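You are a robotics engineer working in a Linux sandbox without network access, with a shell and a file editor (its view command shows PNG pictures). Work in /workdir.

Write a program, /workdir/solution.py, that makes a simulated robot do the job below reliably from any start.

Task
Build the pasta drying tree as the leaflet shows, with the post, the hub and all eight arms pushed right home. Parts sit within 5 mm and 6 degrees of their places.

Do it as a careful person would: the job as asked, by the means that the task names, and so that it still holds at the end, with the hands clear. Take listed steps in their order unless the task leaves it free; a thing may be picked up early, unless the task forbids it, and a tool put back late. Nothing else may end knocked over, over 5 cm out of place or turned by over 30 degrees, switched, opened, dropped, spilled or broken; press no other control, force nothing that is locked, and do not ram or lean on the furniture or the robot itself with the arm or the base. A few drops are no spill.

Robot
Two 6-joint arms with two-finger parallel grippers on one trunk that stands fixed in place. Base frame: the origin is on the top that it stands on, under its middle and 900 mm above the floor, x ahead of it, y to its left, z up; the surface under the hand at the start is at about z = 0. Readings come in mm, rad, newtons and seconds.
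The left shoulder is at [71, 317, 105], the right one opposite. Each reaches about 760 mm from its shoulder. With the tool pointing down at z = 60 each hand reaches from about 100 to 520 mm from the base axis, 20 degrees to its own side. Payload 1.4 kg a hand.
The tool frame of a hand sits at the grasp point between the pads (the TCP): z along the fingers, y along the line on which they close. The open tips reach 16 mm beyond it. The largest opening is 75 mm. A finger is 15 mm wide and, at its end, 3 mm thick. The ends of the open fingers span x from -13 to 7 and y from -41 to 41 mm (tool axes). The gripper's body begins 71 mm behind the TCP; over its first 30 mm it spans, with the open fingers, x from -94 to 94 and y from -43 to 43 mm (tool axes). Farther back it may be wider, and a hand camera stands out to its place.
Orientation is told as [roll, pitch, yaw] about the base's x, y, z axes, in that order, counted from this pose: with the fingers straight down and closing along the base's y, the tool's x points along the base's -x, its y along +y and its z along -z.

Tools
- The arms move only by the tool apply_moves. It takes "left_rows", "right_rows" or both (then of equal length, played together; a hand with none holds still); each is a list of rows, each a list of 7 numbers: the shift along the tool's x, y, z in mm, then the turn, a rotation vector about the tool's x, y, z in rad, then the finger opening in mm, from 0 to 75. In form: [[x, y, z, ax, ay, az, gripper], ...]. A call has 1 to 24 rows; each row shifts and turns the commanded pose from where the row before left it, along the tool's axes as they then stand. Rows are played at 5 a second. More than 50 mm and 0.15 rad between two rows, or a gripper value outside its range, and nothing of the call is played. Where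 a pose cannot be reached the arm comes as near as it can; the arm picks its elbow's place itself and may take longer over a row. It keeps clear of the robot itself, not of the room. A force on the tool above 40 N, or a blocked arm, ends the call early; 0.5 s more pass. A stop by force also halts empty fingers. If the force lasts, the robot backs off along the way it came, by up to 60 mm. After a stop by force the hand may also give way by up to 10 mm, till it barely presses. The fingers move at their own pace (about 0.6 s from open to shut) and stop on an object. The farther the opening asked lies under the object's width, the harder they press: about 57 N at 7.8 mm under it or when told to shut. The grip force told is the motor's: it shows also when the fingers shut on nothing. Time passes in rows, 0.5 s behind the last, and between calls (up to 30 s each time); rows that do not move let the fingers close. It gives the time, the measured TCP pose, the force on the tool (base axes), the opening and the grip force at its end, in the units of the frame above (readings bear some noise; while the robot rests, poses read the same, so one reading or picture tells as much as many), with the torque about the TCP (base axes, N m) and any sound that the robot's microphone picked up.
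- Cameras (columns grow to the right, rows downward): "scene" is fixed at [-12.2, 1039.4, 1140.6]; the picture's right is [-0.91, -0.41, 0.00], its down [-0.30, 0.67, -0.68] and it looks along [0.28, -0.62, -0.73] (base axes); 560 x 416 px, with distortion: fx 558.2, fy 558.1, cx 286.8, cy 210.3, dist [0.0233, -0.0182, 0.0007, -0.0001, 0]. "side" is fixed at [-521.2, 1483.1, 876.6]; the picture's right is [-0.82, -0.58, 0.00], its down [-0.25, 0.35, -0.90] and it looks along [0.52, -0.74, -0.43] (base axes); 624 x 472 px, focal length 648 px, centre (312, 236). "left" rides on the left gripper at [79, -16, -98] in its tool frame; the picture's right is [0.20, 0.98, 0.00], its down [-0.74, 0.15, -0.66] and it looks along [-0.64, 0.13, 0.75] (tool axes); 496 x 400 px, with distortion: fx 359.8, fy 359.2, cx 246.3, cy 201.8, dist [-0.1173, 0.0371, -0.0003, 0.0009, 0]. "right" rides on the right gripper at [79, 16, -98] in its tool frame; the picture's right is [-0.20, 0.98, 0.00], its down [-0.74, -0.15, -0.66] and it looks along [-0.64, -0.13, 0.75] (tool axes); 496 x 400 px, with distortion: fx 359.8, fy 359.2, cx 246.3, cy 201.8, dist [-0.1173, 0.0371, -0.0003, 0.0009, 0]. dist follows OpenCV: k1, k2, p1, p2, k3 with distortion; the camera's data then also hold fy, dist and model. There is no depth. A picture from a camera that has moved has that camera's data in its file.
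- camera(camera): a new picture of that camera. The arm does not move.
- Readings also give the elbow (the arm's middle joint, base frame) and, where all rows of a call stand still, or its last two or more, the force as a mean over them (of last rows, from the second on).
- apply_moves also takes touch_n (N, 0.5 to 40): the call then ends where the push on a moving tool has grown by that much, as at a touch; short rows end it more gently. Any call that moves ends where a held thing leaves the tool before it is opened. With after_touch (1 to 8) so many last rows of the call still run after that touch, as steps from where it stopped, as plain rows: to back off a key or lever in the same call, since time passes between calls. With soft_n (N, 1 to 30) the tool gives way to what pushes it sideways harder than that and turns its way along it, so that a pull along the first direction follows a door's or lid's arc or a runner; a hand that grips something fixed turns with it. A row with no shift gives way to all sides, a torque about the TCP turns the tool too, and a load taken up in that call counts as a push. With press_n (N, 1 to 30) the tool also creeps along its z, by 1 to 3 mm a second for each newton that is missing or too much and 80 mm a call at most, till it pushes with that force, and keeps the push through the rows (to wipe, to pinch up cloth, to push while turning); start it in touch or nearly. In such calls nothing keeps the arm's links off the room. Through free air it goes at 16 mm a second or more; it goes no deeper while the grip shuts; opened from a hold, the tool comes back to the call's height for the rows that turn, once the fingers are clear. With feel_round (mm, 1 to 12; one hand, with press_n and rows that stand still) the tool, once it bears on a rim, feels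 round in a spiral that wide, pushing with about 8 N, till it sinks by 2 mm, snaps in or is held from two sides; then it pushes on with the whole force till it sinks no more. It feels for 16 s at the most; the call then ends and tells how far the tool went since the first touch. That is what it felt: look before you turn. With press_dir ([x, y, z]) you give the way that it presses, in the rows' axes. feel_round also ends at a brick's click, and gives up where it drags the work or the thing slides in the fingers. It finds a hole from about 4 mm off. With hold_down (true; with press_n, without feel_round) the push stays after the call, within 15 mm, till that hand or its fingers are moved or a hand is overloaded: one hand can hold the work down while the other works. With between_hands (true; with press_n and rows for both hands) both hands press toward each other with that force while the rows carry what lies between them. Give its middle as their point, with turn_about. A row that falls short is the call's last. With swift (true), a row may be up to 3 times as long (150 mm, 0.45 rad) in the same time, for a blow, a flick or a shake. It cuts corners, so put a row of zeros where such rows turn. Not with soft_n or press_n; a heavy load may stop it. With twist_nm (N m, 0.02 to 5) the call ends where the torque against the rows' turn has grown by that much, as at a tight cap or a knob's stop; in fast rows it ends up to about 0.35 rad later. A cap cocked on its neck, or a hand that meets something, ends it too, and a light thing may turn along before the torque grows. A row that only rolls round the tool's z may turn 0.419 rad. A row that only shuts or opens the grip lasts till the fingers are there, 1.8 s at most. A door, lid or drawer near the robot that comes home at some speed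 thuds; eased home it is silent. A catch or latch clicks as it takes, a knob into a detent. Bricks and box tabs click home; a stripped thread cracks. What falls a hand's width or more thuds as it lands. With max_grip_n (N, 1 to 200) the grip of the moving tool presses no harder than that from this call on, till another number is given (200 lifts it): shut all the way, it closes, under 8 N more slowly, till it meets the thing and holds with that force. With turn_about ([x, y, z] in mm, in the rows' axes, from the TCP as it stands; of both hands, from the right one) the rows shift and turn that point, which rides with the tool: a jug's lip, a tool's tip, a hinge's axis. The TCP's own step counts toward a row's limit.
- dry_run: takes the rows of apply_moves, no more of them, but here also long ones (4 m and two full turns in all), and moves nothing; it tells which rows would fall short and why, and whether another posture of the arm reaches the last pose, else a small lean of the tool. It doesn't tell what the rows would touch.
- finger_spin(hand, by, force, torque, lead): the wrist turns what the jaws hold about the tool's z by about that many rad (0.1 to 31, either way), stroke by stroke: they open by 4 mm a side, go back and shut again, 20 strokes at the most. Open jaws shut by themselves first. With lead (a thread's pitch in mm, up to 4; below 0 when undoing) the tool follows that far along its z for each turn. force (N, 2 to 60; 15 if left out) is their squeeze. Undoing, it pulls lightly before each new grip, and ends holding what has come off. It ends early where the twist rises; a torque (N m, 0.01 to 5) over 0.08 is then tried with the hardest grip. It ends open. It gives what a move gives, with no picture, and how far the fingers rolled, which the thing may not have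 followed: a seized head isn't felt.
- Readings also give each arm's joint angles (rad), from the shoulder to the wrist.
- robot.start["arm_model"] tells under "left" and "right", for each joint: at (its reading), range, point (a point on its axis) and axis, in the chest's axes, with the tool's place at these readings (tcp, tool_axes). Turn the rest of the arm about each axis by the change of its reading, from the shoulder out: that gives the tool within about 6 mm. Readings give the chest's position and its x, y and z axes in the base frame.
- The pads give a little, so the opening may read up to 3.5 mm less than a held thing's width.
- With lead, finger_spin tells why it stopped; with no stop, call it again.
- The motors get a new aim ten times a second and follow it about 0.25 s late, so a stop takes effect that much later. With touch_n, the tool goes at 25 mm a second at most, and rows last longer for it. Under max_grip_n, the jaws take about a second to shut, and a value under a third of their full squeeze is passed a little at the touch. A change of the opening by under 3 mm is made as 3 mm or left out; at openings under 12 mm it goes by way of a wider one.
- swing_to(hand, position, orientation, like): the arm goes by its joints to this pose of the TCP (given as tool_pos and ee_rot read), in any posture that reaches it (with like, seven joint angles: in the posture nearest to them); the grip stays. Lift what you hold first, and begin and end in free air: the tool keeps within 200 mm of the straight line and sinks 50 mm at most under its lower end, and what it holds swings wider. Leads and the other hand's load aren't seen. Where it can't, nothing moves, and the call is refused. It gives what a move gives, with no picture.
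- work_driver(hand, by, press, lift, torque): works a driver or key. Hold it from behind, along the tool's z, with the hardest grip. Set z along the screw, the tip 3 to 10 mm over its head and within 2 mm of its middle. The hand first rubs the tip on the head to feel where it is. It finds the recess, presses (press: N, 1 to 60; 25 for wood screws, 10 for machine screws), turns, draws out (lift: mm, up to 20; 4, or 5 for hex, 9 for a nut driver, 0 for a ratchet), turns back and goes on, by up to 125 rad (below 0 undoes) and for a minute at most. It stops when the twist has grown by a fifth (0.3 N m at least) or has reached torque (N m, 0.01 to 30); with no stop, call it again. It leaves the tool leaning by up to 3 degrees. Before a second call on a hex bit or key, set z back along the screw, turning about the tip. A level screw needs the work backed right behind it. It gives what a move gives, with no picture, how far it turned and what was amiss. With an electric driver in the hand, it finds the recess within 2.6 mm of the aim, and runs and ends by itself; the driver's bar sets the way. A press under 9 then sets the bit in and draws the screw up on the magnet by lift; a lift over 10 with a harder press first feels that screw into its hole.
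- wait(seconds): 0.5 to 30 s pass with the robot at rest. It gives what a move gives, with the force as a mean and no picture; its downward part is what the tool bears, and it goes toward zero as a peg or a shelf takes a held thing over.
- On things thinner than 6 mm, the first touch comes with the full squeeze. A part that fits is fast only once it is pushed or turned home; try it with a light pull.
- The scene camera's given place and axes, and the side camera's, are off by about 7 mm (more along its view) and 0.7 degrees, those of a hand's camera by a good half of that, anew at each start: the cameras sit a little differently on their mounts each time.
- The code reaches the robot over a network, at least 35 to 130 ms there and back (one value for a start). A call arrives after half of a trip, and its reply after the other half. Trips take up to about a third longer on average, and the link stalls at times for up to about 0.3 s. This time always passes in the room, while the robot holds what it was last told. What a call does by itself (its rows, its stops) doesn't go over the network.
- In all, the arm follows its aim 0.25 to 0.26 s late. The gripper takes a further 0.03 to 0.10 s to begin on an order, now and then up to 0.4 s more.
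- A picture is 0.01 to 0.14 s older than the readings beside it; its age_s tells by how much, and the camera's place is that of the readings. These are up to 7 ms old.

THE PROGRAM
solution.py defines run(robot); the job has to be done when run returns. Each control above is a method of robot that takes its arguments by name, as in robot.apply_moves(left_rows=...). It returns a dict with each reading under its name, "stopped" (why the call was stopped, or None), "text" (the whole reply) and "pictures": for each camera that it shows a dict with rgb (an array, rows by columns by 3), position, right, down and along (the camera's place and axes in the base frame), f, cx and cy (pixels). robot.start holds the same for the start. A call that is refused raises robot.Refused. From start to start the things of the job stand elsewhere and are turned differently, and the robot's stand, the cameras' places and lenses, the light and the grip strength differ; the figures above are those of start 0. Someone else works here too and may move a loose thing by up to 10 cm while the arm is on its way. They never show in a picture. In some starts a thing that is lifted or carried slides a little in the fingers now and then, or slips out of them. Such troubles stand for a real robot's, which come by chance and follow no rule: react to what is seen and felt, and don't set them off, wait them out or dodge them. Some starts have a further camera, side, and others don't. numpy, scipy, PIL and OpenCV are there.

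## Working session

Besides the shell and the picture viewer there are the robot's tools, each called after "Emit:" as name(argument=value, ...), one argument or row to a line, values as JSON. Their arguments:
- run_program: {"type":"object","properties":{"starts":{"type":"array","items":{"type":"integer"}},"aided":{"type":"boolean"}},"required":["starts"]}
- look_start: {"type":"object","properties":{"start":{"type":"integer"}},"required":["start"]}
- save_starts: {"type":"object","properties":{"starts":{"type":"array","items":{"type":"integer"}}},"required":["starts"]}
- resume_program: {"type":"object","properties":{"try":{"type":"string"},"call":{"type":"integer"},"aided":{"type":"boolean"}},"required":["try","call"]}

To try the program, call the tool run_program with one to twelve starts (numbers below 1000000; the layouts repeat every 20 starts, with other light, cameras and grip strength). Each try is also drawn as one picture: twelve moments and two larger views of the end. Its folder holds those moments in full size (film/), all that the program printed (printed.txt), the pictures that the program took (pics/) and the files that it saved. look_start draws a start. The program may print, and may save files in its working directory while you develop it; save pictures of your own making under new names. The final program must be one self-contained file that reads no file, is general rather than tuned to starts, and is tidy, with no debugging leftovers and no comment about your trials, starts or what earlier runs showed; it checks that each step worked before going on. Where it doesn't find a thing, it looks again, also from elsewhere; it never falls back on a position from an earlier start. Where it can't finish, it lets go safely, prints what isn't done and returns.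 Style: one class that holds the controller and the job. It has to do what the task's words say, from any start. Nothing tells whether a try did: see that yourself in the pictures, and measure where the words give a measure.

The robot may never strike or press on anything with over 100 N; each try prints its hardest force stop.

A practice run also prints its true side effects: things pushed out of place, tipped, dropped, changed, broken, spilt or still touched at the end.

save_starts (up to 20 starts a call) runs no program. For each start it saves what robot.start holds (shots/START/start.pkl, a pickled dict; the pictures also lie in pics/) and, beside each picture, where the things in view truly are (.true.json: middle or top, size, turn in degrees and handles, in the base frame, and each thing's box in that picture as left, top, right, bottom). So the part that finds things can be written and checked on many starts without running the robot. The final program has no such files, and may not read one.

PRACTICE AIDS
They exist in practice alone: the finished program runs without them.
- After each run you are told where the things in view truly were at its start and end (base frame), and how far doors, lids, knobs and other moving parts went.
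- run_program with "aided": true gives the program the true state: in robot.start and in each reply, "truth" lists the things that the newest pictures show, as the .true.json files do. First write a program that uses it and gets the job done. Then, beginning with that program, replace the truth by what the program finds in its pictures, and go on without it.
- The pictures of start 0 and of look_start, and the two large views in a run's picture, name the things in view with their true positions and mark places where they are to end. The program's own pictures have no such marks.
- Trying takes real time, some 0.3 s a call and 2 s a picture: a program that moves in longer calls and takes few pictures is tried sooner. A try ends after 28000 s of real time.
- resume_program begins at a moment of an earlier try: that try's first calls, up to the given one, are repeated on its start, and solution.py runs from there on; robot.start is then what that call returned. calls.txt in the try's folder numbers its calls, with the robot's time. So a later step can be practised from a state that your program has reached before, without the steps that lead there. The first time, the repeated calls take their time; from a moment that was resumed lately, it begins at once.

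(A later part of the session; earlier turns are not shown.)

```bash
cd /workdir; cat src/2_vis.py
```

```text
    # ---------------------------------------------------------------- vision

    @staticmethod
    def shot(arm, picture):
        image = picture['rgb'].astype(np.float32)
        return Rec(arm=arm, image=image, holes=True, size=np.array(image.shape[1::-1]), f=picture['f'],
                   focal=np.array([picture['f'], picture.get('fy', picture['f'])]),
                   centre=np.array([picture['cx'], picture['cy']]),
                   dist=picture.get('dist', np.zeros(5)))

    @staticmethod
    def pixels(shot, points):
        """Pixels of points in the camera's frame."""
        x, y = np.moveaxis(points[..., :2] / np.maximum(points[..., 2:], 1), -1, 0)
        k1, k2, p1, p2, k3 = shot.dist
        r = np.minimum(x * x + y * y, 1.5)
        gain = 1 + r * (k1 + r * (k2 + r * k3))
        return shot.centre + shot.focal * np.stack([x * gain + 2 * p1 * x * y + p2 * (r + 2 * x * x),
                                                    y * gain + 2 * p2 * x * y + p1 * (r + 2 * y * y)], -1)

    @staticmethod
    def colours(shot, pixels):
        u, v = np.moveaxis(pixels.astype(np.float32), -1, 0)
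        return cv2.remap(shot.image, u.copy(), v.copy(), cv2.INTER_LINEAR, borderMode=cv2.BORDER_REPLICATE)

    @staticmethod
    def likeness(kind, colours):
        """A measure that is higher on that kind of surface than around it."""
        red, green, blue = np.moveaxis(colours, -1, 0)
        if kind == 'wood':
            return 3 * (red - (green + blue) / 2) / (red + green + blue + 60)
        if kind == 'red':
            return 3 * (red - green) / (red + green + blue + 60)
        return -0.5 * np.log(colours.max(-1) + 30)

    @staticmethod
    def finger_solids(width):
        """Three convex pieces for each finger, and the gripper's body."""
        solids = [np.array([[x, side * (width / 2 + y), z] for x0, x1, y0, y1, z in FINGER[k:k + 2]
                            for x, y in ((x0, y0), (x1, y0), (x1, y1), (x0, (y0 + y1) / 2 - 1.4))])
                  for side in (-1, 1) for k in range(3)]
        return solids + [np.vstack([square(1, z) * [54, 66, 1] - 40 * X for z in (-66, -90)])]

    @staticmethod
    def hull(points):
        """The outline of a convex solid in the camera's frame, as far as it is in front."""
        front, back = points[points[:, 2] >= 15], points[points[:, 2] < 15]
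        if len(front) < 3:
            return None
        if len(back):
            a, b = (side[::1 + len(side) // 40] for side in (front, back))
            ways = b[:, None] - a
            front = np.vstack([front, *(a + ways * (15 - a[:, 2:]) / ways[..., 2:])])
        flat = (1000 * front[:, :2] / front[:, 2:]).astype(np.float32)
        return front[cv2.convexHull(flat, returnPoints=False)[:, 0]]

    @staticmethod
    def beyond(outline, points):
        """How far (rad) points are seen outside an outline."""
        sides = unit(np.cross(np.roll(outline, -1, 0), outline))
        return (unit(points) @ sides.T).max(1)

    @staticmethod
    def trace(outline, step):
        """Points along an outline, evenly spaced as seen, and the outline's direction there."""
        ahead = np.roll(outline, -1, 0)
        lengths = norm(unit(ahead) - unit(outline), axis=1)
        ends = np.cumsum(lengths)
        at = np.arange(step / 2, ends[-1], step)
        k = np.searchsorted(ends, at)
        t = 1 - (ends[k] - at) / lengths[k]
        a, b = norm(outline[k], axis=1), norm(ahead[k], axis=1)
        t = t * a / (t * a + (1 - t) * b)
        return outline[k] + t[:, None] * (ahead - outline)[k], unit(ahead - outline)[k]

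    def outlines(self, shot):
        """Outlines of the own fingers and of all parts and their holes, in the camera's frame."""
        arm = shot.arm
        view, found = inv(self.eye(arm)), []
        for k, solid in enumerate(self.finger_solids(arm.width)):
            kind = 'finger' if k in (0, 1, 3, 4) else 'mask'
            found.append((arm, kind, self.hull(carry(inv(self.mount(arm)), solid))))
        for part in self.known():
            T = view @ self.where(part)
            for kind, solid in KIT[part.kind].solids:
                behind = kind == 'red' and inv(T)[2, 3] < HOLE_LEVEL
                found.append((part, 'mask' if behind else kind, self.hull(carry(T, solid))))
            for face, rim in KIT[part.kind].holes:
                face = T @ face
                if shot.holes and face[2, 3] > 40 and unit(face[:3, 3]) @ face[:3, 2] < -0.4:
                    found.append((part, 'hole', self.hull(carry(face, rim))))
        return [Rec(owner=owner, kind=kind, line=line) for owner, kind, line in found
                if line is not None and len(line) > 2]

    @staticmethod
    def screened(eye, points, balls):
        """Which points are hidden from the eye by spheres."""
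        points, centres = points - eye, balls[:, :3] - eye
        ahead = unit(points) @ centres.T
        along = np.clip(ahead, 0, norm(points, axis=1)[:, None])
        return ((centres ** 2).sum(1) + along ** 2 - 2 * along * ahead < (balls[:, 3] + 1) ** 2).any(1)

    def in_view(self, shot, points):
        """Which points lie in the picture and not behind a robot arm."""
        pixels = self.pixels(shot, points)
        seen = (points[:, 2] > 20) & (pixels > 4).all(1) & (pixels < shot.size - 5).all(1)
        arm, other = shot.arm, self.other(shot.arm)
        balls = np.vstack(self.balls(arm, arm.q)[:2] + self.balls(other, other.q, other.width))
        seen[seen] = ~self.screened(0, points[seen], carry_balls(inv(self.eye(arm)), balls))
        return seen

    def edges(self, shot, things):
        """Visible edge points of these things, each with how it shifts across the edge."""
        arm, outlines = shot.arm, self.outlines(shot)
        eye, eye_motion, edges = self.eye(arm), self.motion(arm), []
        eye_motion[:, arm.slots[MOUNT]] = screw(eye)
        for shape in outlines:
            if shape.kind == 'mask' or shape.owner not in things:
                continue
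            points, ways = self.trace(shape.line, (2.5 if shape.kind == 'hole' else 4) / shot.f)
            seen = self.in_view(shot, points)
            for other in outlines:
                if other is not shape and seen.any() and self.may_hide(other, shape):
                    margin = 5 if other.owner is arm and shape.owner is not arm else 2.5
                    seen[seen] = self.beyond(other.line, points[seen]) > margin / shot.f
            if not seen.any():
                continue
            points, ways = points[seen], ways[seen]
            pixels = self.pixels(shot, points)
            slopes = np.stack([(self.pixels(shot, points + 0.01 * a) - pixels) / 0.01 for a in (X, Y, Z)], -1)
            normals = unit(np.einsum('nij,nj->ni', slopes, ways))[:, ::-1] * [1, -1]
            push = np.einsum('ni,nij->nj', normals, slopes) @ eye[:3, :3].T
            J = np.c_[push, np.cross(carry(eye, points), push)] @ (self.motion(shape.owner) - eye_motion)
            bias = shape.kind in ('wood', 'red')
            J[:, arm.slots[BIAS]] = bias
            noise = np.hypot(0.3, (0.4 if shape.kind == 'hole' else 0.12) * shot.f / points[:, 2])
            edges.append(Rec(owner=shape.owner, kind=shape.kind, normals=normals, J=J, noise=noise, points=points,
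                             pixels=pixels + normals * bias * arm.errors[BIAS]))
        return edges

    @staticmethod
    def may_hide(other, shape):
        """Whether an edge is of no use where it overlaps this other outline."""
        if other.kind == 'hole':
            return False
        if shape.kind == 'finger':
            return other.owner is shape.owner
        if shape.kind in ('hole', 'red'):
            return other.owner is not shape.owner and (
                other.owner.kind != 'foot' and (other.owner.kind, shape.owner.kind) != ('post', 'hub'))
        return True

    def profiles(self, shot, edge, reach):
        """Colours across an edge at half-pixel steps, and how like an edge each step is."""
        steps = np.arange(-2 * reach - 5, 2 * reach + 6) / 2
        across = edge.pixels[:, None] + steps[:, None] * edge.normals[:, None]
        aside = (edge.normals[:, ::-1] * [1, -1])[:, None]
        colours = sum(self.colours(shot, across + k * aside) for k in (-1, 0, 1)) / 3
        like = self.likeness(edge.kind, colours)
        return colours, like[:, 3:-7] - like[:, 7:-3]

    def locate_edge(self, shot, edge, reach):
        """Sets how far out each point's edge is in the picture, and whether there is one."""
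        colours, response = self.profiles(shot, edge, reach)
        steps = np.arange(-2 * reach, 2 * reach + 1) / 2
        best = (response * np.exp(-0.5 * (steps / reach) ** 2)).argmax(1)
        rows = np.arange(len(best))
        window = colours[rows[:, None], best[:, None] + np.arange(11)]
        inner, outer = window[:, :2].mean(1), window[:, -2:].mean(1)
        change = inner - outer
        share = np.einsum('nkc,nc->nk', window[:, 2:-2] - outer[:, None], change)
        share /= (change ** 2).sum(1)[:, None] + 1e-6
        edge.offset = steps[best] - 1.75 + 0.5 * share.clip(-0.1, 1.1).sum(1)
        found = (response[rows, best] > 0.09) & (norm(change, axis=1) > 22)
        edge.found = found & (sum(np.roll(found, k) for k in range(-3, 4)) >= 6)
        edge.wooden = self.likeness('wood', colours[:, [0, -1]]) > 0.16

    def lock_on(self, shot, edges):
        """The likeliest change of state that lays uncertain edges on those of the picture."""
        J = np.vstack([edge.J for edge in edges])
        values, vectors = np.linalg.eigh(self.cov)
        root = vectors * np.sqrt(values.clip(0))
        U, S, Vt = np.linalg.svd(J @ root, full_matrices=False)
        moves, reach = (U * S)[:, :8], 45
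        spread = norm(moves, axis=1).max()
        if spread < 2:
            return np.zeros(self.size)
        response = np.vstack([self.profiles(shot, edge, reach)[1] for edge in edges]).clip(0, 0.25)
        mean, scatter = np.zeros(moves.shape[1]), 1.3 * np.eye(moves.shape[1])
        for blur in np.geomspace(max(spread / 3, 2), 1.5, 5):
            smooth = cv2.dilate(response.astype(np.float32), np.ones((1, int(blur) * 2 + 1)))
            smooth = cv2.GaussianBlur(smooth, (0, 1), blur)
            draws = mean + self.rng.normal(size=(1500, len(mean))) @ scatter
            draws[0] = mean
            index = np.rint(2 * (draws @ moves.T + reach)).astype(int).clip(0, 4 * reach)
            score = smooth[np.arange(len(J)), index].sum(1) - 0.15 * (draws ** 2).sum(1)
            elite = draws[np.argsort(-score)[:30]]
            mean, scatter = elite[0], np.linalg.cholesky(np.cov(elite.T) + 1e-4 * np.eye(len(mean))).T
        return root @ (mean @ Vt[:len(mean)])

    def align(self, shot, things, search):
        """Moves the state until the things' edges match. Gives the edges and the new covariance."""
        total, cov = np.zeros(self.size), self.cov
        edges = self.edges(shot, things)
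        if search and edges:
            total = self.lock_on(shot, edges)
            self.nudge(total)
        for reach in (9, 6, 4, 3, 3):
            edges = self.edges(shot, things)
            if not edges:
                break
            for edge in edges:
                self.locate_edge(shot, edge, reach)
            J, offset, noise = (np.concatenate([getattr(edge, key) for edge in edges])
                                for key in ('J', 'offset', 'noise'))
            trust = np.concatenate([edge.found / (3 + edge.found.sum() / 25) for edge in edges])
            member = np.repeat(np.eye(len(edges)), [len(edge.J) for edge in edges], 0)
            step = np.zeros(self.size)
            for width in np.geomspace(reach / 2, max(0.7, reach / 6), 3):
                weight = trust / (noise * (1 + ((offset - J @ step) / np.hypot(width, noise)) ** 2)) ** 2
                # Each outline may also seem a third of a pixel too fat or thin as a whole.
                shared = member * weight[:, None]
                gain = J.T * weight - (J.T @ shared / (shared.sum(0) + 9)) @ shared.T
                info = gain @ J
                cov = np.linalg.solve(np.eye(self.size) + self.cov @ info, self.cov)
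                step = cov @ (gain @ offset + info @ total) - total
            self.nudge(step)
            total += step
        return edges, (cov + cov.T) / 2

    def snapshot(self):
        return self.cov.copy(), [arm.errors for arm in self.arms], [part.T for part in self.parts]

    def restore(self, snapshot):
        self.cov = snapshot[0].copy()
        for arm, errors in zip(self.arms, snapshot[1]):
            arm.errors = errors
        for part, T in zip(self.parts, snapshot[2]):
            part.T = T

    def fit(self, shot, things, search=True, strict=False):
        """Updates the filter from a picture. Gives the things that it confirms and refutes."""
        before, things, refuted = self.snapshot(), list(things), []
        while True:
            edges, cov = self.align(shot, things, search)
            support = np.array([self.support(thing, edges, strict) for thing in things])
            if not (support < (0.8 if strict else 0.55)).any():
                self.cov = cov
                return [thing for thing, share in zip(things, support) if share > 0], refuted
            refuted.append(things.pop(np.nanargmin(support)))
            self.restore(before)

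    @staticmethod
    def support(thing, edges, strict):
        """The share of a thing's outline that is there, leaving out wood seen against wood.
        A bar's sides fit anywhere along it, so its ends count apart."""
        hits, counts = np.zeros(2), np.zeros(2)
        for edge in (edge for edge in edges if edge.owner is thing):
            hit = edge.found & (abs(edge.offset) < 0.8 + edge.noise)
            counted = hit | ~edge.wooden.all(1) if edge.kind == 'wood' else hit
            end = abs(edge.J[:, thing.slots[2]]) > 0.25 if thing.kind in ('post', 'rod') else hit
            hits += hit.sum(), (edge.found & (abs(edge.offset) < 2.5) & end).sum()
            counts += counted.sum(), (counted & end).sum()
        if counts[0] < (30 if strict else 12):
            return np.nan
        if hits[1] < 2 and (strict or counts[1] > 5):
            return 0
        return hits[0] / counts[0]

    def best_pose(self, shot, part, poses):
        """Of poses with the same outline, takes the one whose holes the picture shows best."""
        scores = []
        for part.T in poses:
            rims = [self.profiles(shot, edge, 2)[1].max(1).clip(0, 0.25)
                    for edge in self.edges(shot, [part]) if edge.kind == 'hole']
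            scores.append(np.concatenate(rims + [np.zeros(10)]).mean())
        part.T = poses[np.argmax(scores)]
        return max(scores) - min(scores)

    def top_view(self, shot, level, kind):
        """The picture laid flat at a height, 2 mm a cell: +1 on that kind of surface, -1 on
        its ground, 0 where it is hidden or shows a known part. Also gives the place of cell (0, 0)."""
        grid = np.stack(np.broadcast_arrays(np.arange(40, 700, 2.0), np.arange(-560, 900, 2.0)[:, None],
                                            level), -1)
        points = carry(inv(self.eye(shot.arm)), grid)
        coarse = points[1::3, 1::3]
        free = self.in_view(shot, coarse.reshape(-1, 3)).reshape(coarse.shape[:2])
        free = np.pad(np.kron(free, np.ones((3, 3), bool)), (0, 2))[:len(grid), :grid.shape[1]]
        for shape in self.outlines(shot):
            if shape.kind != 'hole':
                free[free] = self.beyond(shape.line, points[free]) > 3 / shot.f
        colours = self.colours(shot, self.pixels(shot, points))
        like = self.likeness(kind, colours)
        if kind == 'wood':
            green = -self.likeness('red', colours)
            flat = free * (np.clip(10 * like - 0.5, 0, 1) - np.clip(15 * green - 0.6, 0, 1))
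        else:
            flat = free * np.clip(10 * like - 5.5, -1, 1)
        x, y, w, h = cv2.boundingRect(free.astype(np.uint8))
        return flat[y:y + max(h, 1), x:x + max(w, 1)].astype(np.float32), grid[y, x]

    def spot_round(self, shot, level, kind, radius):
        """The best guess, if any, for the middle of a disc at this height."""
        flat, corner = self.top_view(shot, level, kind)
        r = 2 * np.hypot(*np.mgrid[-60:61, -60:61]) / radius
        core, rim = (cv2.filter2D(flat, -1, mask / mask.sum(), borderType=cv2.BORDER_CONSTANT)
                     for mask in (r < 0.9, (r > 1.1) & (r < 1.1 + 16 / radius)))
        score = (core - rim) * (core > 0.55) * (rim < -0.35)
        row, column = np.unravel_index(score.argmax(), score.shape)
        return [corner + [2 * column, 2 * row, 0]] if score.max() > 0 else []

    def spot_bars(self, shot, level, length, width):
        """Guesses for the poses of bars that lie at this height, best first."""
        flat, corner = self.top_view(shot, level, 'wood')
        size, middle = int(np.hypot(*flat.shape)) + 60, (np.array(flat.shape[::-1]) - 1) / 2
        guesses = []
        for yaw in np.arange(0, pi, radians(2.5)):
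            back = 1.0 * spin(Z, yaw)[:2, :3]
            back[:, 2] = middle - back[:, :2].sum(1) * size / 2
            turned = cv2.warpAffine(flat, back, (size, size), flags=cv2.INTER_LINEAR | cv2.WARP_INVERSE_MAP)
            strip, tip = cv2.blur(turned, (length // 4 * 2 - 1, 3)), cv2.blur(turned, (5, 3))
            aside, ahead = int(0.4 * width + 2), length // 4 + 3
            flanks = -np.maximum(np.roll(strip, aside, 0), np.roll(strip, -aside, 0))
            ends = sum(np.roll(tip, k * (ahead - 7), 1) - np.roll(tip, k * ahead, 1) for k in (-1, 1))
            score = (np.minimum(strip, flanks) + 0.1 * ends) * (ends > 1) * (flanks > 0.3) * (strip > 0.45)
            for row, column in np.argwhere((score > 0) & (score == cv2.dilate(score, np.ones((15, 41))))):
                centre = corner + np.r_[2 * back @ [column, row, 1], 0]
                guesses.append((score[row, column], shift(centre) @ spin(Z, yaw) @ spin(Y, pi / 2)))
        best = []
        for _, T in sorted(guesses, key=lambda guess: -guess[0]):
            if all(norm(carry(inv(other), [T[:3, 3]])[0] / [99, 20, length / 2]) > 1 for other in best):
                best.append(T)
        return best

    def discover(self, shot):
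        """Searches a picture for the parts whose place isn't known."""
        for kind in KIT:
            missing = [part for part in self.parts if part.kind == kind and part.T is None]
            if not missing:
                continue
            if kind == 'foot':
                guesses = [shift(p - 20 * Z) for p in self.spot_round(shot, BOARD + 20, 'wood', 80)]
            elif kind == 'hub':
                guesses = [shift(p - KNOB_LEVEL * Z)
                           for p in self.spot_round(shot, BOARD + KNOB_LEVEL, 'red', 15)]
            else:
                guesses = self.spot_bars(shot, BOARD + 12, *((260, 24) if kind == 'post' else (170, 12)))
            for T in guesses:
                if missing and self.adopt(shot, missing[0], T):
                    missing.pop(0)

    def adopt(self, shot, part, T):
        """Tries a guess for a part that lies loose, and keeps it if the picture bears it out."""
        before = self.snapshot()
        height, tilt = (0.5, 0.15) if part.kind == 'foot' else (6, 2)
        self.put(part, None, T, 0, 0)
        self.loosen(part, [25, 25, height], [tilt, tilt, 8], about=pose(T[:3, :3].T))
        shot.holes = False
        good = part in self.fit(shot, [part], search=False, strict=True)[0]
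        shot.holes = True
        if good and part.kind in ('foot', 'hub'):
            period = pi / 2 if part.kind == 'foot' else pi / 4
            good = self.best_pose(shot, part, part.T @ spin(Z, np.arange(-8, 8) / 16 * period)) > 0.03
            good = good and part in self.fit(shot, [part], search=False)[0]
        if not good:
            self.restore(before)
        return good

    def root(self, part):
        """The lowest part of those that are joined with this one."""
        return self.root(part.parent) if part.parent in self.parts else part

    def family(self, root):
        return [part for part in self.known() if self.root(part) is root]

    def shake(self, part, mm):
        """Allows for a part having slid in the fingers, on the board or in its seat."""
        if part.parent in self.arms:
            scale, frame = ([1, 0.05, 1], [0.15, 1.2, 0.15]), inv(part.T)
        elif part.parent is None:
            scale, frame = ([1, 1, 0.02], [0.02, 0.02, 0.5]), pose(self.where(part)[:3, :3].T)
        else:
            scale, frame = ([0.05, 0.05, 1], [0.25, 0.25, 0.4]), shift(KIT[part.kind].lead * Z)
        self.loosen(part, *mm * np.array(scale), frame)

    def forget(self, part):
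        part.last, part.T, part.parent, part.absent = self.where(part)[:3, 3], None, None, 0

    def snap(self, arm):
        return self.shot(arm, self.robot.camera(camera=arm.name)['pictures'][arm.name])

    def refit(self, shot, root, refuted):
        """Seeks refuted parts close by, with those they are joined to. Gives the parts it confirms."""
        family, before = self.family(root), self.snapshot()
        for mm in (5, 12) if root.parent or len(family) > 1 else (6,):
            for part in family:
                self.shake(part, mm if part is root or part in refuted else mm / 5)
            found = self.fit(shot, family)[0]
            if any(part in found for part in refuted):
                return found
            self.restore(before)
        return []

    def look(self, arm):
        """Takes a picture, updates all that it shows, and gives the parts that it confirms.
        A part that isn't where it was is sought close by; a loose one is else forgotten."""
        shot, before = self.snap(arm), self.snapshot()
        seen, refuted = self.fit(shot, self.known())
        if len(refuted) > 1:  # more likely the camera is off than that all these have moved
            after = self.snapshot()
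            self.restore(before)
            self.cov[arm.slots[DRIFT], arm.slots[DRIFT]] += radians(0.6) ** 2
            found, missed = self.fit(shot, self.known())
            if len(found) > len(seen):
                seen, refuted = found, missed
            else:
                self.restore(after)
        for root in [part for part in self.parts if part in map(self.root, refuted)]:
            seen += self.refit(shot, root, refuted)
        for part in self.known():
            part.absent = 0 if part in seen else part.absent + (part in refuted)
            if part.absent and part.parent is None and self.family(part) == [part]:
                self.forget(part)
        missing = [part for part in self.parts if part.T is None]
        self.discover(shot)
        return seen + [part for part in missing if part.T is not None]
```

```bash
cd /workdir; cat src/3_move.py
```

```text
    # ---------------------------------------------------------------- planning

    @staticmethod
    def hand_balls(arm, width):
        side = -1 if arm.name == 'left' else 1
        balls = [beads([-44, 0, -180], [-44, 0, -110], 31), [[86, 17 * side, -106, 17]],
                 beads([-10, 3 * side, -118], [70, 15 * side, -108], 8)]
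        balls += [beads([-78, y, -86], [-8, y, -86], 19) for y in (-27, 0, 27)]
        finger = np.vstack([[[0, 1.5, 11, 5.5], [1, 2.5, 2, 6], [-11, 2, 2, 5.5], [-1, 4, -10, 8],
                             [-20, 3, -10, 7], [-4, 7, -24, 11], [-29, 5, -24, 10]],
                            beads([-46, 9, -43], [-6, 11, -43], 13),
                            beads([-66, 13, -62], [-5, 13, -60], 15)])
        return np.vstack(balls + [(finger + [0, width / 2, 0, 0]) * [1, s, 1, 1] for s in (-1, 1)])

    def balls(self, arm, q, width=None):
        """Spheres round the base, upper arm, forearm, wrist and hand. The hand is as it is now,
        with what it holds, or else empty and open by this width."""
        frames = self.frames(arm, q)
        hand = self.hand_balls(arm, arm.width if width is None else width)
        if arm.held and width is None:
            hand = np.vstack([hand, carry_balls(arm.held.T, KIT[arm.held.kind].balls)])
        return [carry_balls(T, balls) for T, balls in zip(frames[:4] + frames[6:], arm.balls + [hand])]

    @staticmethod
    def between(balls, others):
        """Smallest gap between two sets of spheres."""
        a, b = balls[..., :3], others[..., :3]
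        squares = (a * a).sum(-1)[..., None] + (b * b).sum(-1)[..., None, :] - 2 * a @ b.swapaxes(-1, -2)
        return (np.sqrt(squares.clip(0)) - balls[..., 3:] - others[..., None, :, 3]).min((-1, -2))

    def part_gap(self, balls, ignore=()):
        """Smallest gap between spheres and the parts that no hand holds."""
        gap = np.full(balls.shape[:-2], 99.0)
        for part in self.known():
            if part not in ignore and part.parent not in self.arms:
                x, y, z = np.moveaxis(carry(inv(self.where(part)), balls[..., :3]), -1, 0)
                for radius, z0, z1 in KIT[part.kind].hull:
                    out, over = np.hypot(x, y) - radius, np.maximum(z0 - z, z - z1)
                    apart = np.hypot(out.clip(0), over.clip(0)) + np.maximum(out, over).clip(None, 0)
                    gap = np.minimum(gap, (apart - balls[..., 3]).min(-1))
        return gap

    def room_gap(self, balls):
        """Smallest gap to the board, the robot's mast, the leaflet that leans back at the far
        side of the bench area and the clutter round that area."""
        x, y, z, radius = np.moveaxis(balls, -1, 0)
        (_, y0), (x1, y1) = self.bench
        sides = np.maximum.reduce([np.minimum(y - y0, y1 - y), z - 200, 180 - x])
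        slope = np.minimum.reduce([0.85 * (x1 - x) + 0.52 * z, y - y0 - 150, y1 - 150 - y])
        front = np.maximum.reduce([x1 - x, z - 280, slope])
        mast = np.hypot((x - 20).clip(0), y) - 50
        return (np.minimum.reduce([sides, front, mast, np.where(radius < 7.5, z + 10, z) - BOARD]) - radius).min(-1)

    def clearance(self, arm, q, ignore=(), width=None, alone=False, extra=()):
        """Smallest gap between the arm at q and anything else, extra spheres included."""
        base, upper, *outer = self.balls(arm, q, width=width)
        moving = np.concatenate(outer, -2)
        gaps = [self.room_gap(moving), self.part_gap(np.concatenate([upper, moving], -2), ignore),
                self.between(np.concatenate(outer[1:], -2), np.concatenate([base, upper], -2)) - 12]
        if len(extra):
            gaps.append(self.between(np.concatenate([upper, moving], -2), extra))
        if not alone:
            other = self.other(arm)
            gaps.append(self.between(moving, np.vstack(self.balls(other, other.q))) - 10)
        return np.minimum.reduce(gaps)

    def other(self, arm):
        return self.left if arm is self.right else self.right

    def margin(self, arm, tools, **options):
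        """For rows of tool poses: the least room, in mm or in half degrees to a joint limit."""
        q = self.aim(arm, tools.reshape(-1, *tools.shape[-3:]))
        room = 2 * np.degrees(self.slack(arm, q)).min(-1)
        near = np.flatnonzero(room > 0)
        for k in np.array_split(near, 1 + len(near) * q.shape[1] // 150) if len(near) else ():
            room[k] = np.minimum(room[k], self.clearance(arm, q[k], **options).min(-1))
        return room.reshape(tools.shape[:-3])

    def route(self, arm, goal):
        """Waypoints of a clear way to these joint angles, or None. It grows a random tree from
        either end, and asks for less room the longer it takes."""
        ends = np.array([arm.goal, goal])
        room, slack, wanted = self.clearance(arm, ends), min(self.slack(arm, ends).min(), 0.05), 22

        def clear(a, b):
            q = np.linspace(a, b, int(norm((b - a) * LEVERS) / 14) + 2)
            away = norm((q[:, None] - ends) * LEVERS, axis=-1)
            return (self.slack(arm, q).min() > slack - 1e-6
                    and (self.clearance(arm, q) > np.minimum((room - 2 + away / 12).min(1), wanted)).all())

        trees = [[[end]] for end in ends]
        path = list(ends) if clear(*ends) else None
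        for k in range(0 if path else 1500):
            wanted = max(22 - k / 40, 13)
            target = ends[0] + self.rng.random() * (goal - ends[0])
            target += self.rng.normal(size=6) * self.rng.uniform(0.1, 0.3 + k / 500)
            target = target.clip(arm.limits[0] + 0.07, arm.limits[1] - 0.07)
            grown, facing = (min(tree, key=lambda branch: norm((branch[-1] - target) * LEVERS))
                             for tree in (trees[k % 2], trees[1 - k % 2]))
            way = target - grown[-1]
            node = grown[-1] + way * min(1, self.rng.uniform(30, 220) / norm(way * LEVERS))
            if clear(grown[-1], node):
                trees[k % 2].append(grown + [node])
                if clear(node, facing[-1]):
                    path = (grown + [node] + facing[::-1])[::-1 if k % 2 else 1]
                    break
        if path is None:
            return None
        short = [0]
        while short[-1] < len(path) - 1:
            short.append(next(k for k in range(len(path) - 1, short[-1], -1)
                              if k == short[-1] + 1 or clear(path[short[-1]], path[k])))
        return np.array([path[k] for k in short[1:]])

    def viewpoints(self, arm, points, distance, dislike, extra):
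        """Joint angles from which the camera sees these points, best first: along a line of sight
        that the function dislike rates low."""
        point = np.mean(points, 0)
        heading = np.arctan2(*(point - arm.links[0][:3, 3])[1::-1])
        yaw, pitch, roll, column, row, far = self.rng.uniform(
            [-2.4, -0.6, -2.2, -0.3, -0.4, 0.8], [2.4, 2.0, 2.2, 0.3, 0.05, 1.6], (30000, 6)).T
        eyes = spin(Z, heading + yaw) @ spin(Y, -pitch) @ DOWN @ spin(Z, roll) @ self.mount(arm)
        rays = np.einsum('nij,nj->ni', eyes[:, :3, :3], unit(np.c_[column, row, np.ones(len(row))]))
        eyes[:, :3, 3] = point - distance * far[:, None] * rays
        q = self.aim(arm, eyes @ inv(self.mount(arm)))
        q, eyes, rays, far = (a[self.slack(arm, q) > 0.08] for a in (q, eyes, rays, far))
        seen = carry(inv(eyes), points).reshape(-1, 3)
        hidden = (abs(seen[:, :2]) > seen[:, 2:] * [0.66, 0.52]).any(1)
        for solid in self.finger_solids(arm.width):
            hidden |= self.beyond(self.hull(carry(inv(self.mount(arm)), solid)), seen) < 0.03
        hidden = hidden.reshape(len(q), len(points))
        cost = dislike(rays) + abs(far - 1) + norm((q - arm.q) * LEVERS, axis=1) / 3000
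        order, other = np.argsort(cost + 2 * hidden.mean(1)), self.other(arm)
        screens = np.vstack(self.balls(other, other.q, other.width))
        clear = []
        for k in range(0, len(order), 100):
            batch = order[k:k + 100]
            clear += list(batch[self.clearance(arm, q[batch], extra=extra) > 22])
            if len(clear) > 40:
                break
        for k in clear:
            hidden[k] |= self.screened(eyes[k, :3, 3], points, screens)
        return q[sorted(clear, key=lambda k: cost[k] + 2 * hidden[k].mean())]

    # ---------------------------------------------------------------- moving

    def play(self, arm, path):
        """Sends joint commands as rows."""
        for k in range(0, len(path), 24):
            tools = self.chain(arm, np.vstack([arm.sent, path[k:k + 24]]))[6]
            steps = untwist(inv(tools[:-1]) @ tools[1:])
            rows = np.c_[steps, np.full(len(steps), arm.grip)].tolist()
            reply = self.robot.apply_moves(**{arm.name + '_rows': rows})
            arm.sent = path[k:k + 24][-1]
            self.note(reply)
            if reply['stopped'] or any('out of reach' in key for key in reply):
                arm.sent, arm.goal, arm.trim = arm.q, arm.q, np.zeros(6)
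                raise RuntimeError(f"the move was stopped: {reply['stopped'] or 'out of reach'}")

    def follow(self, arm, waypoints, pace, rest=1):
        """Moves through joint waypoints at about pace mm a row."""
        arm.goal = waypoints[-1]
        nodes = np.vstack([arm.sent, np.clip(waypoints + arm.trim, *arm.limits + [[0.004], [-0.004]])])
        fine = np.vstack([nodes[:1]] + [np.linspace(a, b, 21)[1:] for a, b in zip(nodes, nodes[1:])])
        tools = self.chain(arm, fine)[6]
        steps = untwist(inv(tools[:-1]) @ tools[1:])
        length = np.cumsum(np.maximum(norm(steps[:, :3], axis=1), 230 * norm(steps[:, 3:], axis=1)) + 1e-6)
        count = int(length[-1] / pace) + 1
        at = np.r_[np.arange(1, count + 1) / count, np.ones(rest)] * length[-1]
        self.play(arm, np.array([np.interp(at, np.r_[0, length], column) for column in fine.T]).T)

    def go(self, arm, *goals):
        """Goes to the first of these joint angles to which there is a clear way."""
        waypoints = next((way for way in (self.route(arm, goal) for goal in goals) if way is not None), None)
        if waypoints is None:
            raise RuntimeError(f'there is no clear way for the {arm.name} arm')
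        arm.trim = np.zeros(6)
        self.follow(arm, waypoints, 28, rest=2)
        if arm.held:
            self.shake(arm.held, 1.5)

    def straight(self, arm, T):
        """Joint waypoints of the straight line to the tool pose T."""
        start = self.frames(arm, arm.goal)[6]
        q = self.aim(arm, start @ twist(np.linspace(0, 1, 9)[1:, None] * untwist(inv(start) @ T)))
        if self.slack(arm, q).min() < 0:
            raise RuntimeError(f'the {arm.name} arm is at a joint limit')
        return q

    def slide(self, arm, T, pace=12.0):
        self.follow(arm, self.straight(arm, T), pace)

    def servo(self, arm, T, gain=0.6):
        """A short, slow move. Friction leaves the joints off their goals, so a share of the last
        miss is added to the commands."""
        arm.trim = arm.trim + gain * (arm.goal - arm.q)
        self.slide(arm, T, 4)

    def fingers(self, arm, opening):
        arm.grip = float(opening)
        self.play(arm, np.tile(arm.sent, (4, 1)))

    def view(self, arm, points, distance, dislike, extra=()):
        """Looks at some points from a good place. Gives the parts that the picture confirms."""
        if arm.grip < 70:
            self.fingers(arm, 75)
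        goals = self.viewpoints(arm, np.asarray(points, float), distance, dislike, extra)
        if not len(goals):
            return []
        self.go(arm, *goals[:9:3])
        return self.look(arm)

    def park(self, arm):
        goal = radians([85 * np.sign(arm.links[0][1, 3]), -120, 105, 75, 0, 0])
        if norm(arm.goal - goal) > 0.01:
            self.go(arm, goal)
```

```bash
cd /workdir; sed -n 1,290p src/4_job.py
```

```text
    # ---------------------------------------------------------------- finding the parts

    def scan(self, arm, patches):
        """Looks down on patches of the bench, as long as some part is missing."""
        if arm.held:
            return
        for x, y in patches:
            if len(self.known()) < len(self.parts):
                points = [[x + dx, y + dy, 20] for dx in (-150, -70, 0, 70, 150) for dy in (-55, 0, 55)]
                self.view(arm, points, 310, lambda rays: np.arccos(-rays[:, 2]))
        self.park(arm)

    def survey(self):
        """Finds the parts, and with them the errors of both arms and the extent of the bench."""
        for arm in self.arms:
            self.fit(self.shot(arm, self.robot.start['pictures'][arm.name]), [arm])
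        for arm in self.arms:
            self.slide(arm, shift([-30, -np.sign(arm.links[0][1, 3]) * 30, 20]) @ self.where(arm), 25)
        self.scan(self.left, [(375, y) for y in (540, 420, 300, 180)])
        self.scan(self.right, [(375, y) for y in (230, 110, -10, -130)])
        self.search()
        rods = np.array([self.where(rod)[:3, 3] for rod in self.rods if rod.T is not None and self.racked(rod)])
        if len(rods) > 4:
            self.bench = np.array([[0, rods[:, 1].min() - 115],
                                   [np.median(rods[:, 0]) + ROD_HALF + 30, rods[:, 1].max() + 115]])

    def racked(self, part):
        return part.kind == 'rod' and self.where(part)[2, 3] > BOARD + 11

    def search(self):
        """Looks for missing parts round their last places, then all over, from new places each time."""
        for part in self.parts:
            if part.T is None and part.last is not None:
                arm = min(self.arms, key=lambda arm: (bool(arm.held), norm(arm.links[0][:3, 3] - part.last)))
                self.scan(arm, [(min(part.last[0], 400), part.last[1] + dy) for dy in (0, -90, 90)])
        for x in (400, 280):
            aside = self.rng.uniform(-50, 50)
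            self.scan(self.left, [(x, y + aside) for y in range(600, 150, -110)])
            self.scan(self.right, [(x, y + aside) for y in range(-170, 280, 110)])

    def require(self, *parts):
        """Makes sure that the places of these parts are known."""
        if any(part.T is None for part in parts):
            self.search()
        for part in parts:
            if part.T is None:
                raise RuntimeError(f'the {part.kind} is not to be seen')

    # ---------------------------------------------------------------- choosing what comes next

    def make_places(self):
        """Where parts belong, with the leaflet's step. A place has several seats that look the
        same. The hub's holes don't tell how its socket is turned, so it has a row for each case."""
        turns = spin(Z, np.arange(8) * pi / 4)
        places = [('post', self.foot, 2, turns[None, ::2] @ shift((FOOT_HEIGHT + SHOULDER) * Z)),
                  ('hub', self.post, 3, np.array([turns[::2], turns[1::2]]) @ shift(SHOULDER * Z))]
        rolls = spin(Z, radians([[180 + turn for turn in sorted(range(-120, 121, 12), key=abs)]]))
        places += [('rod', self.hub, 4 + k % 2, T @ shift((ROD_HALF - HOLE_DEPTH) * Z) @ rolls)
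                   for k, T in enumerate(HOLE_FRAMES)]
        return [Rec(kind=kind, base=base, step=step, seats=seats, part=None, home=False, pushes=0)
                for kind, base, step, seats in places]

    def turns(self, part):
        """Renamings of a loose part's axes that leave it looking the same. Bars get their x up."""
        if part is self.hub:
            return spin(Z, np.arange(8) * pi / 4)
        up = self.where(part)[2]
        roll = np.arctan2(up[1], up[0])
        return spin(Z, roll - wrap(roll, pi / 2) * (part is self.post)) @ spin(X, np.array([0, pi]))

    def rods_by(self, step, but=None):
        """Spheres round the rods that will be in the hub by the end of a step."""
        seats = [place.seats[0, 0] for place in self.places[2:] if place.step <= step and place is not but]
        return carry_balls(self.where(self.hub) @ np.array(seats), KIT['rod'].balls).reshape(-1, 4) if seats else ()

    def grasp_pose(self, part, grips):
        """Tool poses for grips on a part, raised where the fingertips would touch the ground."""
        tools = self.where(part) @ grips
        ground = min(BOARD, self.where(part)[2, 3] - 6) + 1.5
        tips = carry(tools, square(1, 16) * [6.5, KIT[part.kind].opening / 2, 1])[..., 2].min(-1)
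        return shift((ground - tips).clip(0)[..., None] * Z) @ tools

    def pick_room(self, arm, part, step):
        """Room for taking a loose part up, for each of its turns and grips. Grasps that are like
        one that has failed come last."""
        kit, turns = KIT[part.kind], self.turns(part)
        tools = self.grasp_pose(part, turns[:, None] @ kit.grips)
        loose = [other for other in self.known() if other.parent is None and other.kind == 'rod']
        room = self.margin(arm, np.stack([tools, tools @ shift(-70 * Z), shift(60 * Z) @ tools], -3),
                           ignore=loose + [part], width=kit.opening, alone=True, extra=self.rods_by(step))
        hand = self.hand_balls(arm, kit.opening)
        hands = carry_balls(tools, hand)
        close = np.minimum(self.part_gap(hands, [part]), self.part_gap(hands[..., hand[:, 2] < -70, :]) - 8)
        if self.racked(part):
            close = np.minimum(close, self.between(hands, carry_balls(self.where(part) @ turns[0], RACK_RAILS)))
        room = np.minimum(room, 15 * close)
        for T in self.shunned:
            like = norm((tools - T)[..., :3, :] * [50, 50, 50, 1], axis=(-1, -2)) < 25
            room[like] = np.minimum(room[like], 3 + room[like] / 10)
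        return room

    def seat_room(self, arm, place, seats, grips, back=35):
        """Room for putting a part in and drawing the hand back, for these seats and grips."""
        kit, seats = KIT[place.kind], self.where(place.base) @ seats
        stops = [seats @ shift(out * Z) @ grips for out in (-kit.give, kit.depth + 14)]
        room = self.margin(arm, np.stack(stops + [seats @ grips @ shift(-back * Z)], -3), width=kit.width + 22,
                           ignore=[place.part, place.base if place.kind == 'hub' else None], alone=True,
                           extra=self.rods_by(place.step, place))
        if place.kind == 'rod':  # close to its own shoulder, the other hand can hardly watch
            apart = norm((seats - self.other(arm).links[0])[..., :2, 3], axis=-1)
            room = np.minimum(room, (apart / 2 - 110).clip(5))
        return room

    def choose(self):
        """The next job in the leaflet's order, for the part nearest to the tree. All rods are
        matched with holes, arms and grips at once, so that none is left without room."""
        first = min((place for place in self.places if not place.part), key=lambda place: place.step)
        places = [place for place in self.places if place.kind == first.kind and not place.part]
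        if any(part.T is None for part in self.parts if part.kind == first.kind):
            self.search()
        self.require(first.base)
        parts = [part for part in self.known() if part.kind == first.kind and part.parent is None]
        if not parts:
            raise RuntimeError(f'there is no {first.kind} to be seen')
        parts.sort(key=lambda part: norm((self.where(part) - self.where(self.foot))[:3, 3]))
        grips = KIT[first.kind].grips
        picks = {step: np.array([[self.pick_room(arm, part, 0 if (part, step) == (parts[0], first.step) else step)
                                  for arm in self.arms] for part in parts])
                 for step in {place.step for place in places}}
        rooms = []
        for place in places:
            seats = np.array([self.seat_room(arm, place, place.seats, grips[:, None, None]) for arm in self.arms])
            pick, seat = picks[place.step], seats.max(3).min(2)[:, None]
            rooms.append(np.minimum(pick, seat) + 0.1 * np.minimum(pick + seat, 60))
        best = np.max(rooms, (2, 3, 4))
        matched = list(zip(*linear_sum_assignment(np.exp(-best.clip(-50) / 5))))
        pairs = [(i, k) for i, k in np.argwhere(best > 3) if places[i].step == first.step]
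        if not pairs:
            raise RuntimeError(f'no hand can bring the {first.kind} to its place')
        i, k = min(pairs, key=lambda pair: (pair not in matched, pair[1], -best[pair]))
        side, turn, grip = np.unravel_index(rooms[i][k].argmax(), rooms[i][k].shape)
        self.attach(parts[k], None, self.turns(parts[k])[turn])
        self.tell('job', parts[k].kind, self.parts.index(parts[k]), self.where(parts[k])[:3, 3], 'place', self.places.index(places[i]), self.arms[side].name, grips[grip][:3, 3], grips[grip][:3, 2], grips[grip][2, 0].round(2), best[i, k].round(1))
        return Rec(part=parts[k], place=places[i], arm=self.arms[side], grip=grips[grip], seat=None, setbacks=0)

    def choose_again(self, place):
        """The job of pushing a part home that stands out of its seat."""
        part, grips = place.part, KIT[place.kind].grips
        rooms = np.array([self.seat_room(arm, place, place.seats[0], grips[:, None], 70) for arm in self.arms])
        if rooms.max() < 3:
            raise RuntimeError(f'no hand can get at the {part.kind} to push it home')
        side, grip, seat = np.unravel_index(rooms.argmax(), rooms.shape)
        self.attach(part, place.base, spin(Z, untwist(inv(part.T) @ place.seats[0, seat])[5]))
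        self.tell('job again', part.kind, self.places.index(place), self.arms[side].name, rooms.max())
        return Rec(part=part, place=place, arm=self.arms[side], grip=grips[grip], seat=place.seats[0, seat],
                   setbacks=0)

    def tell(self, *words):
        pass

    # ---------------------------------------------------------------- picking

    def pick(self, job):
        """Takes the job's part, looking twice on the way that it is still there, and lifts a loose one."""
        arm, part, kit, start = job.arm, job.part, KIT[job.part.kind], self.where(job.part)
        loose = part.parent is None
        self.park(self.other(arm))
        self.fingers(arm, kit.opening if loose else kit.width + 22)
        self.go(arm, self.aim(arm, self.grasp_pose(part, job.grip) @ shift(-70 * Z)))
        for back in (28, 4):
            self.look(arm)
            if part.T is None or norm((self.where(part) - start)[:3] * [60, 60, 60, 1]) > 22:
                raise RuntimeError(f'the {part.kind} has been moved')
            self.slide(arm, self.grasp_pose(part, job.grip) @ shift(-back * Z), 10)
        self.servo(arm, self.grasp_pose(part, job.grip))
        if loose:
            part.origin, job.grasp = self.where(part), self.where(arm)
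        self.take(job)
        if loose:
            self.slide(arm, shift(60 * Z) @ self.where(arm))
            self.shake(part, 1)
            self.look(arm)

    def take(self, job):
        """Shuts the fingers, which bring the part into their middle plane."""
        arm, part, opening = job.arm, job.part, job.arm.grip
        self.fingers(arm, 0)
        if abs(arm.width - KIT[part.kind].width + 1) > 3:
            self.shunned.append(self.where(arm))
            self.fingers(arm, opening)
            self.slide(arm, self.where(arm) @ shift(-50 * Z))
            self.shake(part, 3)
            self.look(arm)
            raise RuntimeError(f'the fingers missed the {part.kind}')
        slip = untwist(inv(self.where(arm)) @ self.where(part) @ job.grip) * [1, 0, 1, 0, 1, 0]
        self.put(part, arm, twist(slip) @ inv(job.grip), 0, 0)
        self.loosen(part, [2, 0.25, 2], [0.6, 2, 0.6], about=job.grip)
        arm.held, job.place.part = part, None

    def set_down(self, job):
        """Lays the held part where it was taken from, or as near to that as there is room."""
        arm, part, seats = job.arm, job.part, job.place.seats[0]
        if hasattr(job, 'grasp'):
            self.shunned.append(job.grasp)
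        ways = np.c_[60 * np.mgrid[-2:2, -2:3].reshape(2, -1).T, np.zeros(20)]
        spots = shift(ways)[:, None] @ part.origin @ inv(seats[0]) @ seats
        tools = spots @ inv(part.T)
        room = np.minimum(self.margin(arm, shift(np.outer([30, 50], Z)) @ tools[..., None, :, :], alone=True),
                          2 * self.part_gap(carry_balls(spots, KIT[part.kind].balls)))
        best = np.unravel_index((room.clip(None, 12) - norm(ways, axis=1)[:, None] / 100 - tools[..., 2, 2]).argmax(), room.shape)
        self.park(self.other(arm))
        self.go(arm, self.aim(arm, shift(50 * Z) @ tools[best]))
        self.look(arm)
        self.slide(arm, shift(8 * Z) @ spots[best] @ inv(part.T), 8)
        self.servo(arm, shift(Z) @ spots[best] @ inv(part.T))
        self.fingers(arm, KIT[part.kind].opening)
        arm.held = self.job = None
        self.put(part, None, spots[best], 3, 3)
        self.slide(arm, self.where(arm) @ shift(-60 * Z))
        self.look(arm)

    # ---------------------------------------------------------------- lining up

    def seat_pose(self, job):
        return self.where(job.place.base) @ job.seat

    def tool_for(self, job, out):
        """The tool pose that holds the job's part this far out of its seat."""
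        return self.seat_pose(job) @ shift(out * Z) @ inv(job.part.T)

    def miss(self, part, place):
        """How far the part's leading point is beside and out of where it belongs."""
        lead = [KIT[part.kind].lead * Z]
        return (carry(inv(self.where(place.base) @ place.seats[0, 0]) @ self.where(part), lead) - lead)[0]

    def doubt(self, part, base, weights):
        """Covariance of the part's leading point against the base, weighted along the part's axes."""
        G, T = self.motion(part) - self.motion(base), self.where(part)
        J = G[:3] + np.cross(G[3:].T, carry(T, [KIT[part.kind].lead * Z])).T
        J = T[:3, :3] * weights @ T[:3, :3].T @ J
        return J @ self.cov @ J.T

    def hover(self, job, out):
        """Carries the part to the roomiest of its seats, stopping this far out."""
        self.require(job.place.base)
        seats = job.place.seats[0]
        room = self.seat_room(job.arm, job.place, seats, inv(job.part.T))
        self.tell('   seat room', room.max())
        if room.max() <= 0:
            self.set_down(job)
            raise RuntimeError(f'the {job.part.kind} sits badly in the fingers')
        job.seat = seats[room.argmax()]
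        self.park(self.other(job.arm))
        self.go(job.arm, self.aim(job.arm, self.tool_for(job, out)))

    def watch(self, arm, part, base, dislike, extra=()):
        """Has a free hand look at a part and its base."""
        marks = {'post': ([-130, -100, -30, 40], ring(80, FOOT_HEIGHT, 6), 310),
                 'hub': ([0, 0, 20, 40, 60], np.outer([40, 90, 130], Z), 190),
                 'rod': ([-80, -55, 55, 85, 88], ring(HUB_RADIUS, 17, 5), 235)}
        levels, points, distance = marks[part.kind]
        own = np.vstack([np.outer(levels, Z)] + [ring(HUB_RADIUS, 0, 4)] * (part is self.hub))
        points = np.vstack([carry(self.where(part), own), carry(self.where(base), points)])
        return self.view(arm, points, distance, dislike, extra)

    def assist(self, job, dislike):
        """Has the other hand watch the job, out of the way that the working hand is to take."""
        way = [self.tool_for(job, 0), self.tool_for(job, 0) @ shift(-35 * Z), self.tool_for(job, 30)]
        extra = np.concatenate(self.balls(job.arm, self.aim(job.arm, np.array(way)))[2:], 1).reshape(-1, 4)
        base = self.where(job.place.base)
        seen = self.watch(self.other(job.arm), job.part, job.place.base, dislike, extra)
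        if job.place.base.T is None or norm((self.where(job.place.base) - base)[:3] * [20, 20, 20, 1]) > 25:
            raise RuntimeError(f'the {job.place.base.kind} has been moved')
        return seen

    def find_socket(self, job):
        """Looks under the held hub to learn how its square socket is turned."""
        for _ in range(4):
            if self.hub in self.assist(job, lambda rays: 3 * abs(rays[:, 2] - 0.62)):
                poses = self.hub.T @ spin(Z, np.array([0, pi / 4]))
                lead = self.best_pose(self.snap(self.other(job.arm)), self.hub, poses)
                self.tell('   socket', lead)
                if lead > 0.012:
                    return
        raise RuntimeError("the hub's socket is not to be seen")

    def sight(self, job):
        """Looks from two or more sides, till the part's place against its base is well known."""
        part, base, used, good = job.part, job.place.base, [np.zeros(3)], 0
```

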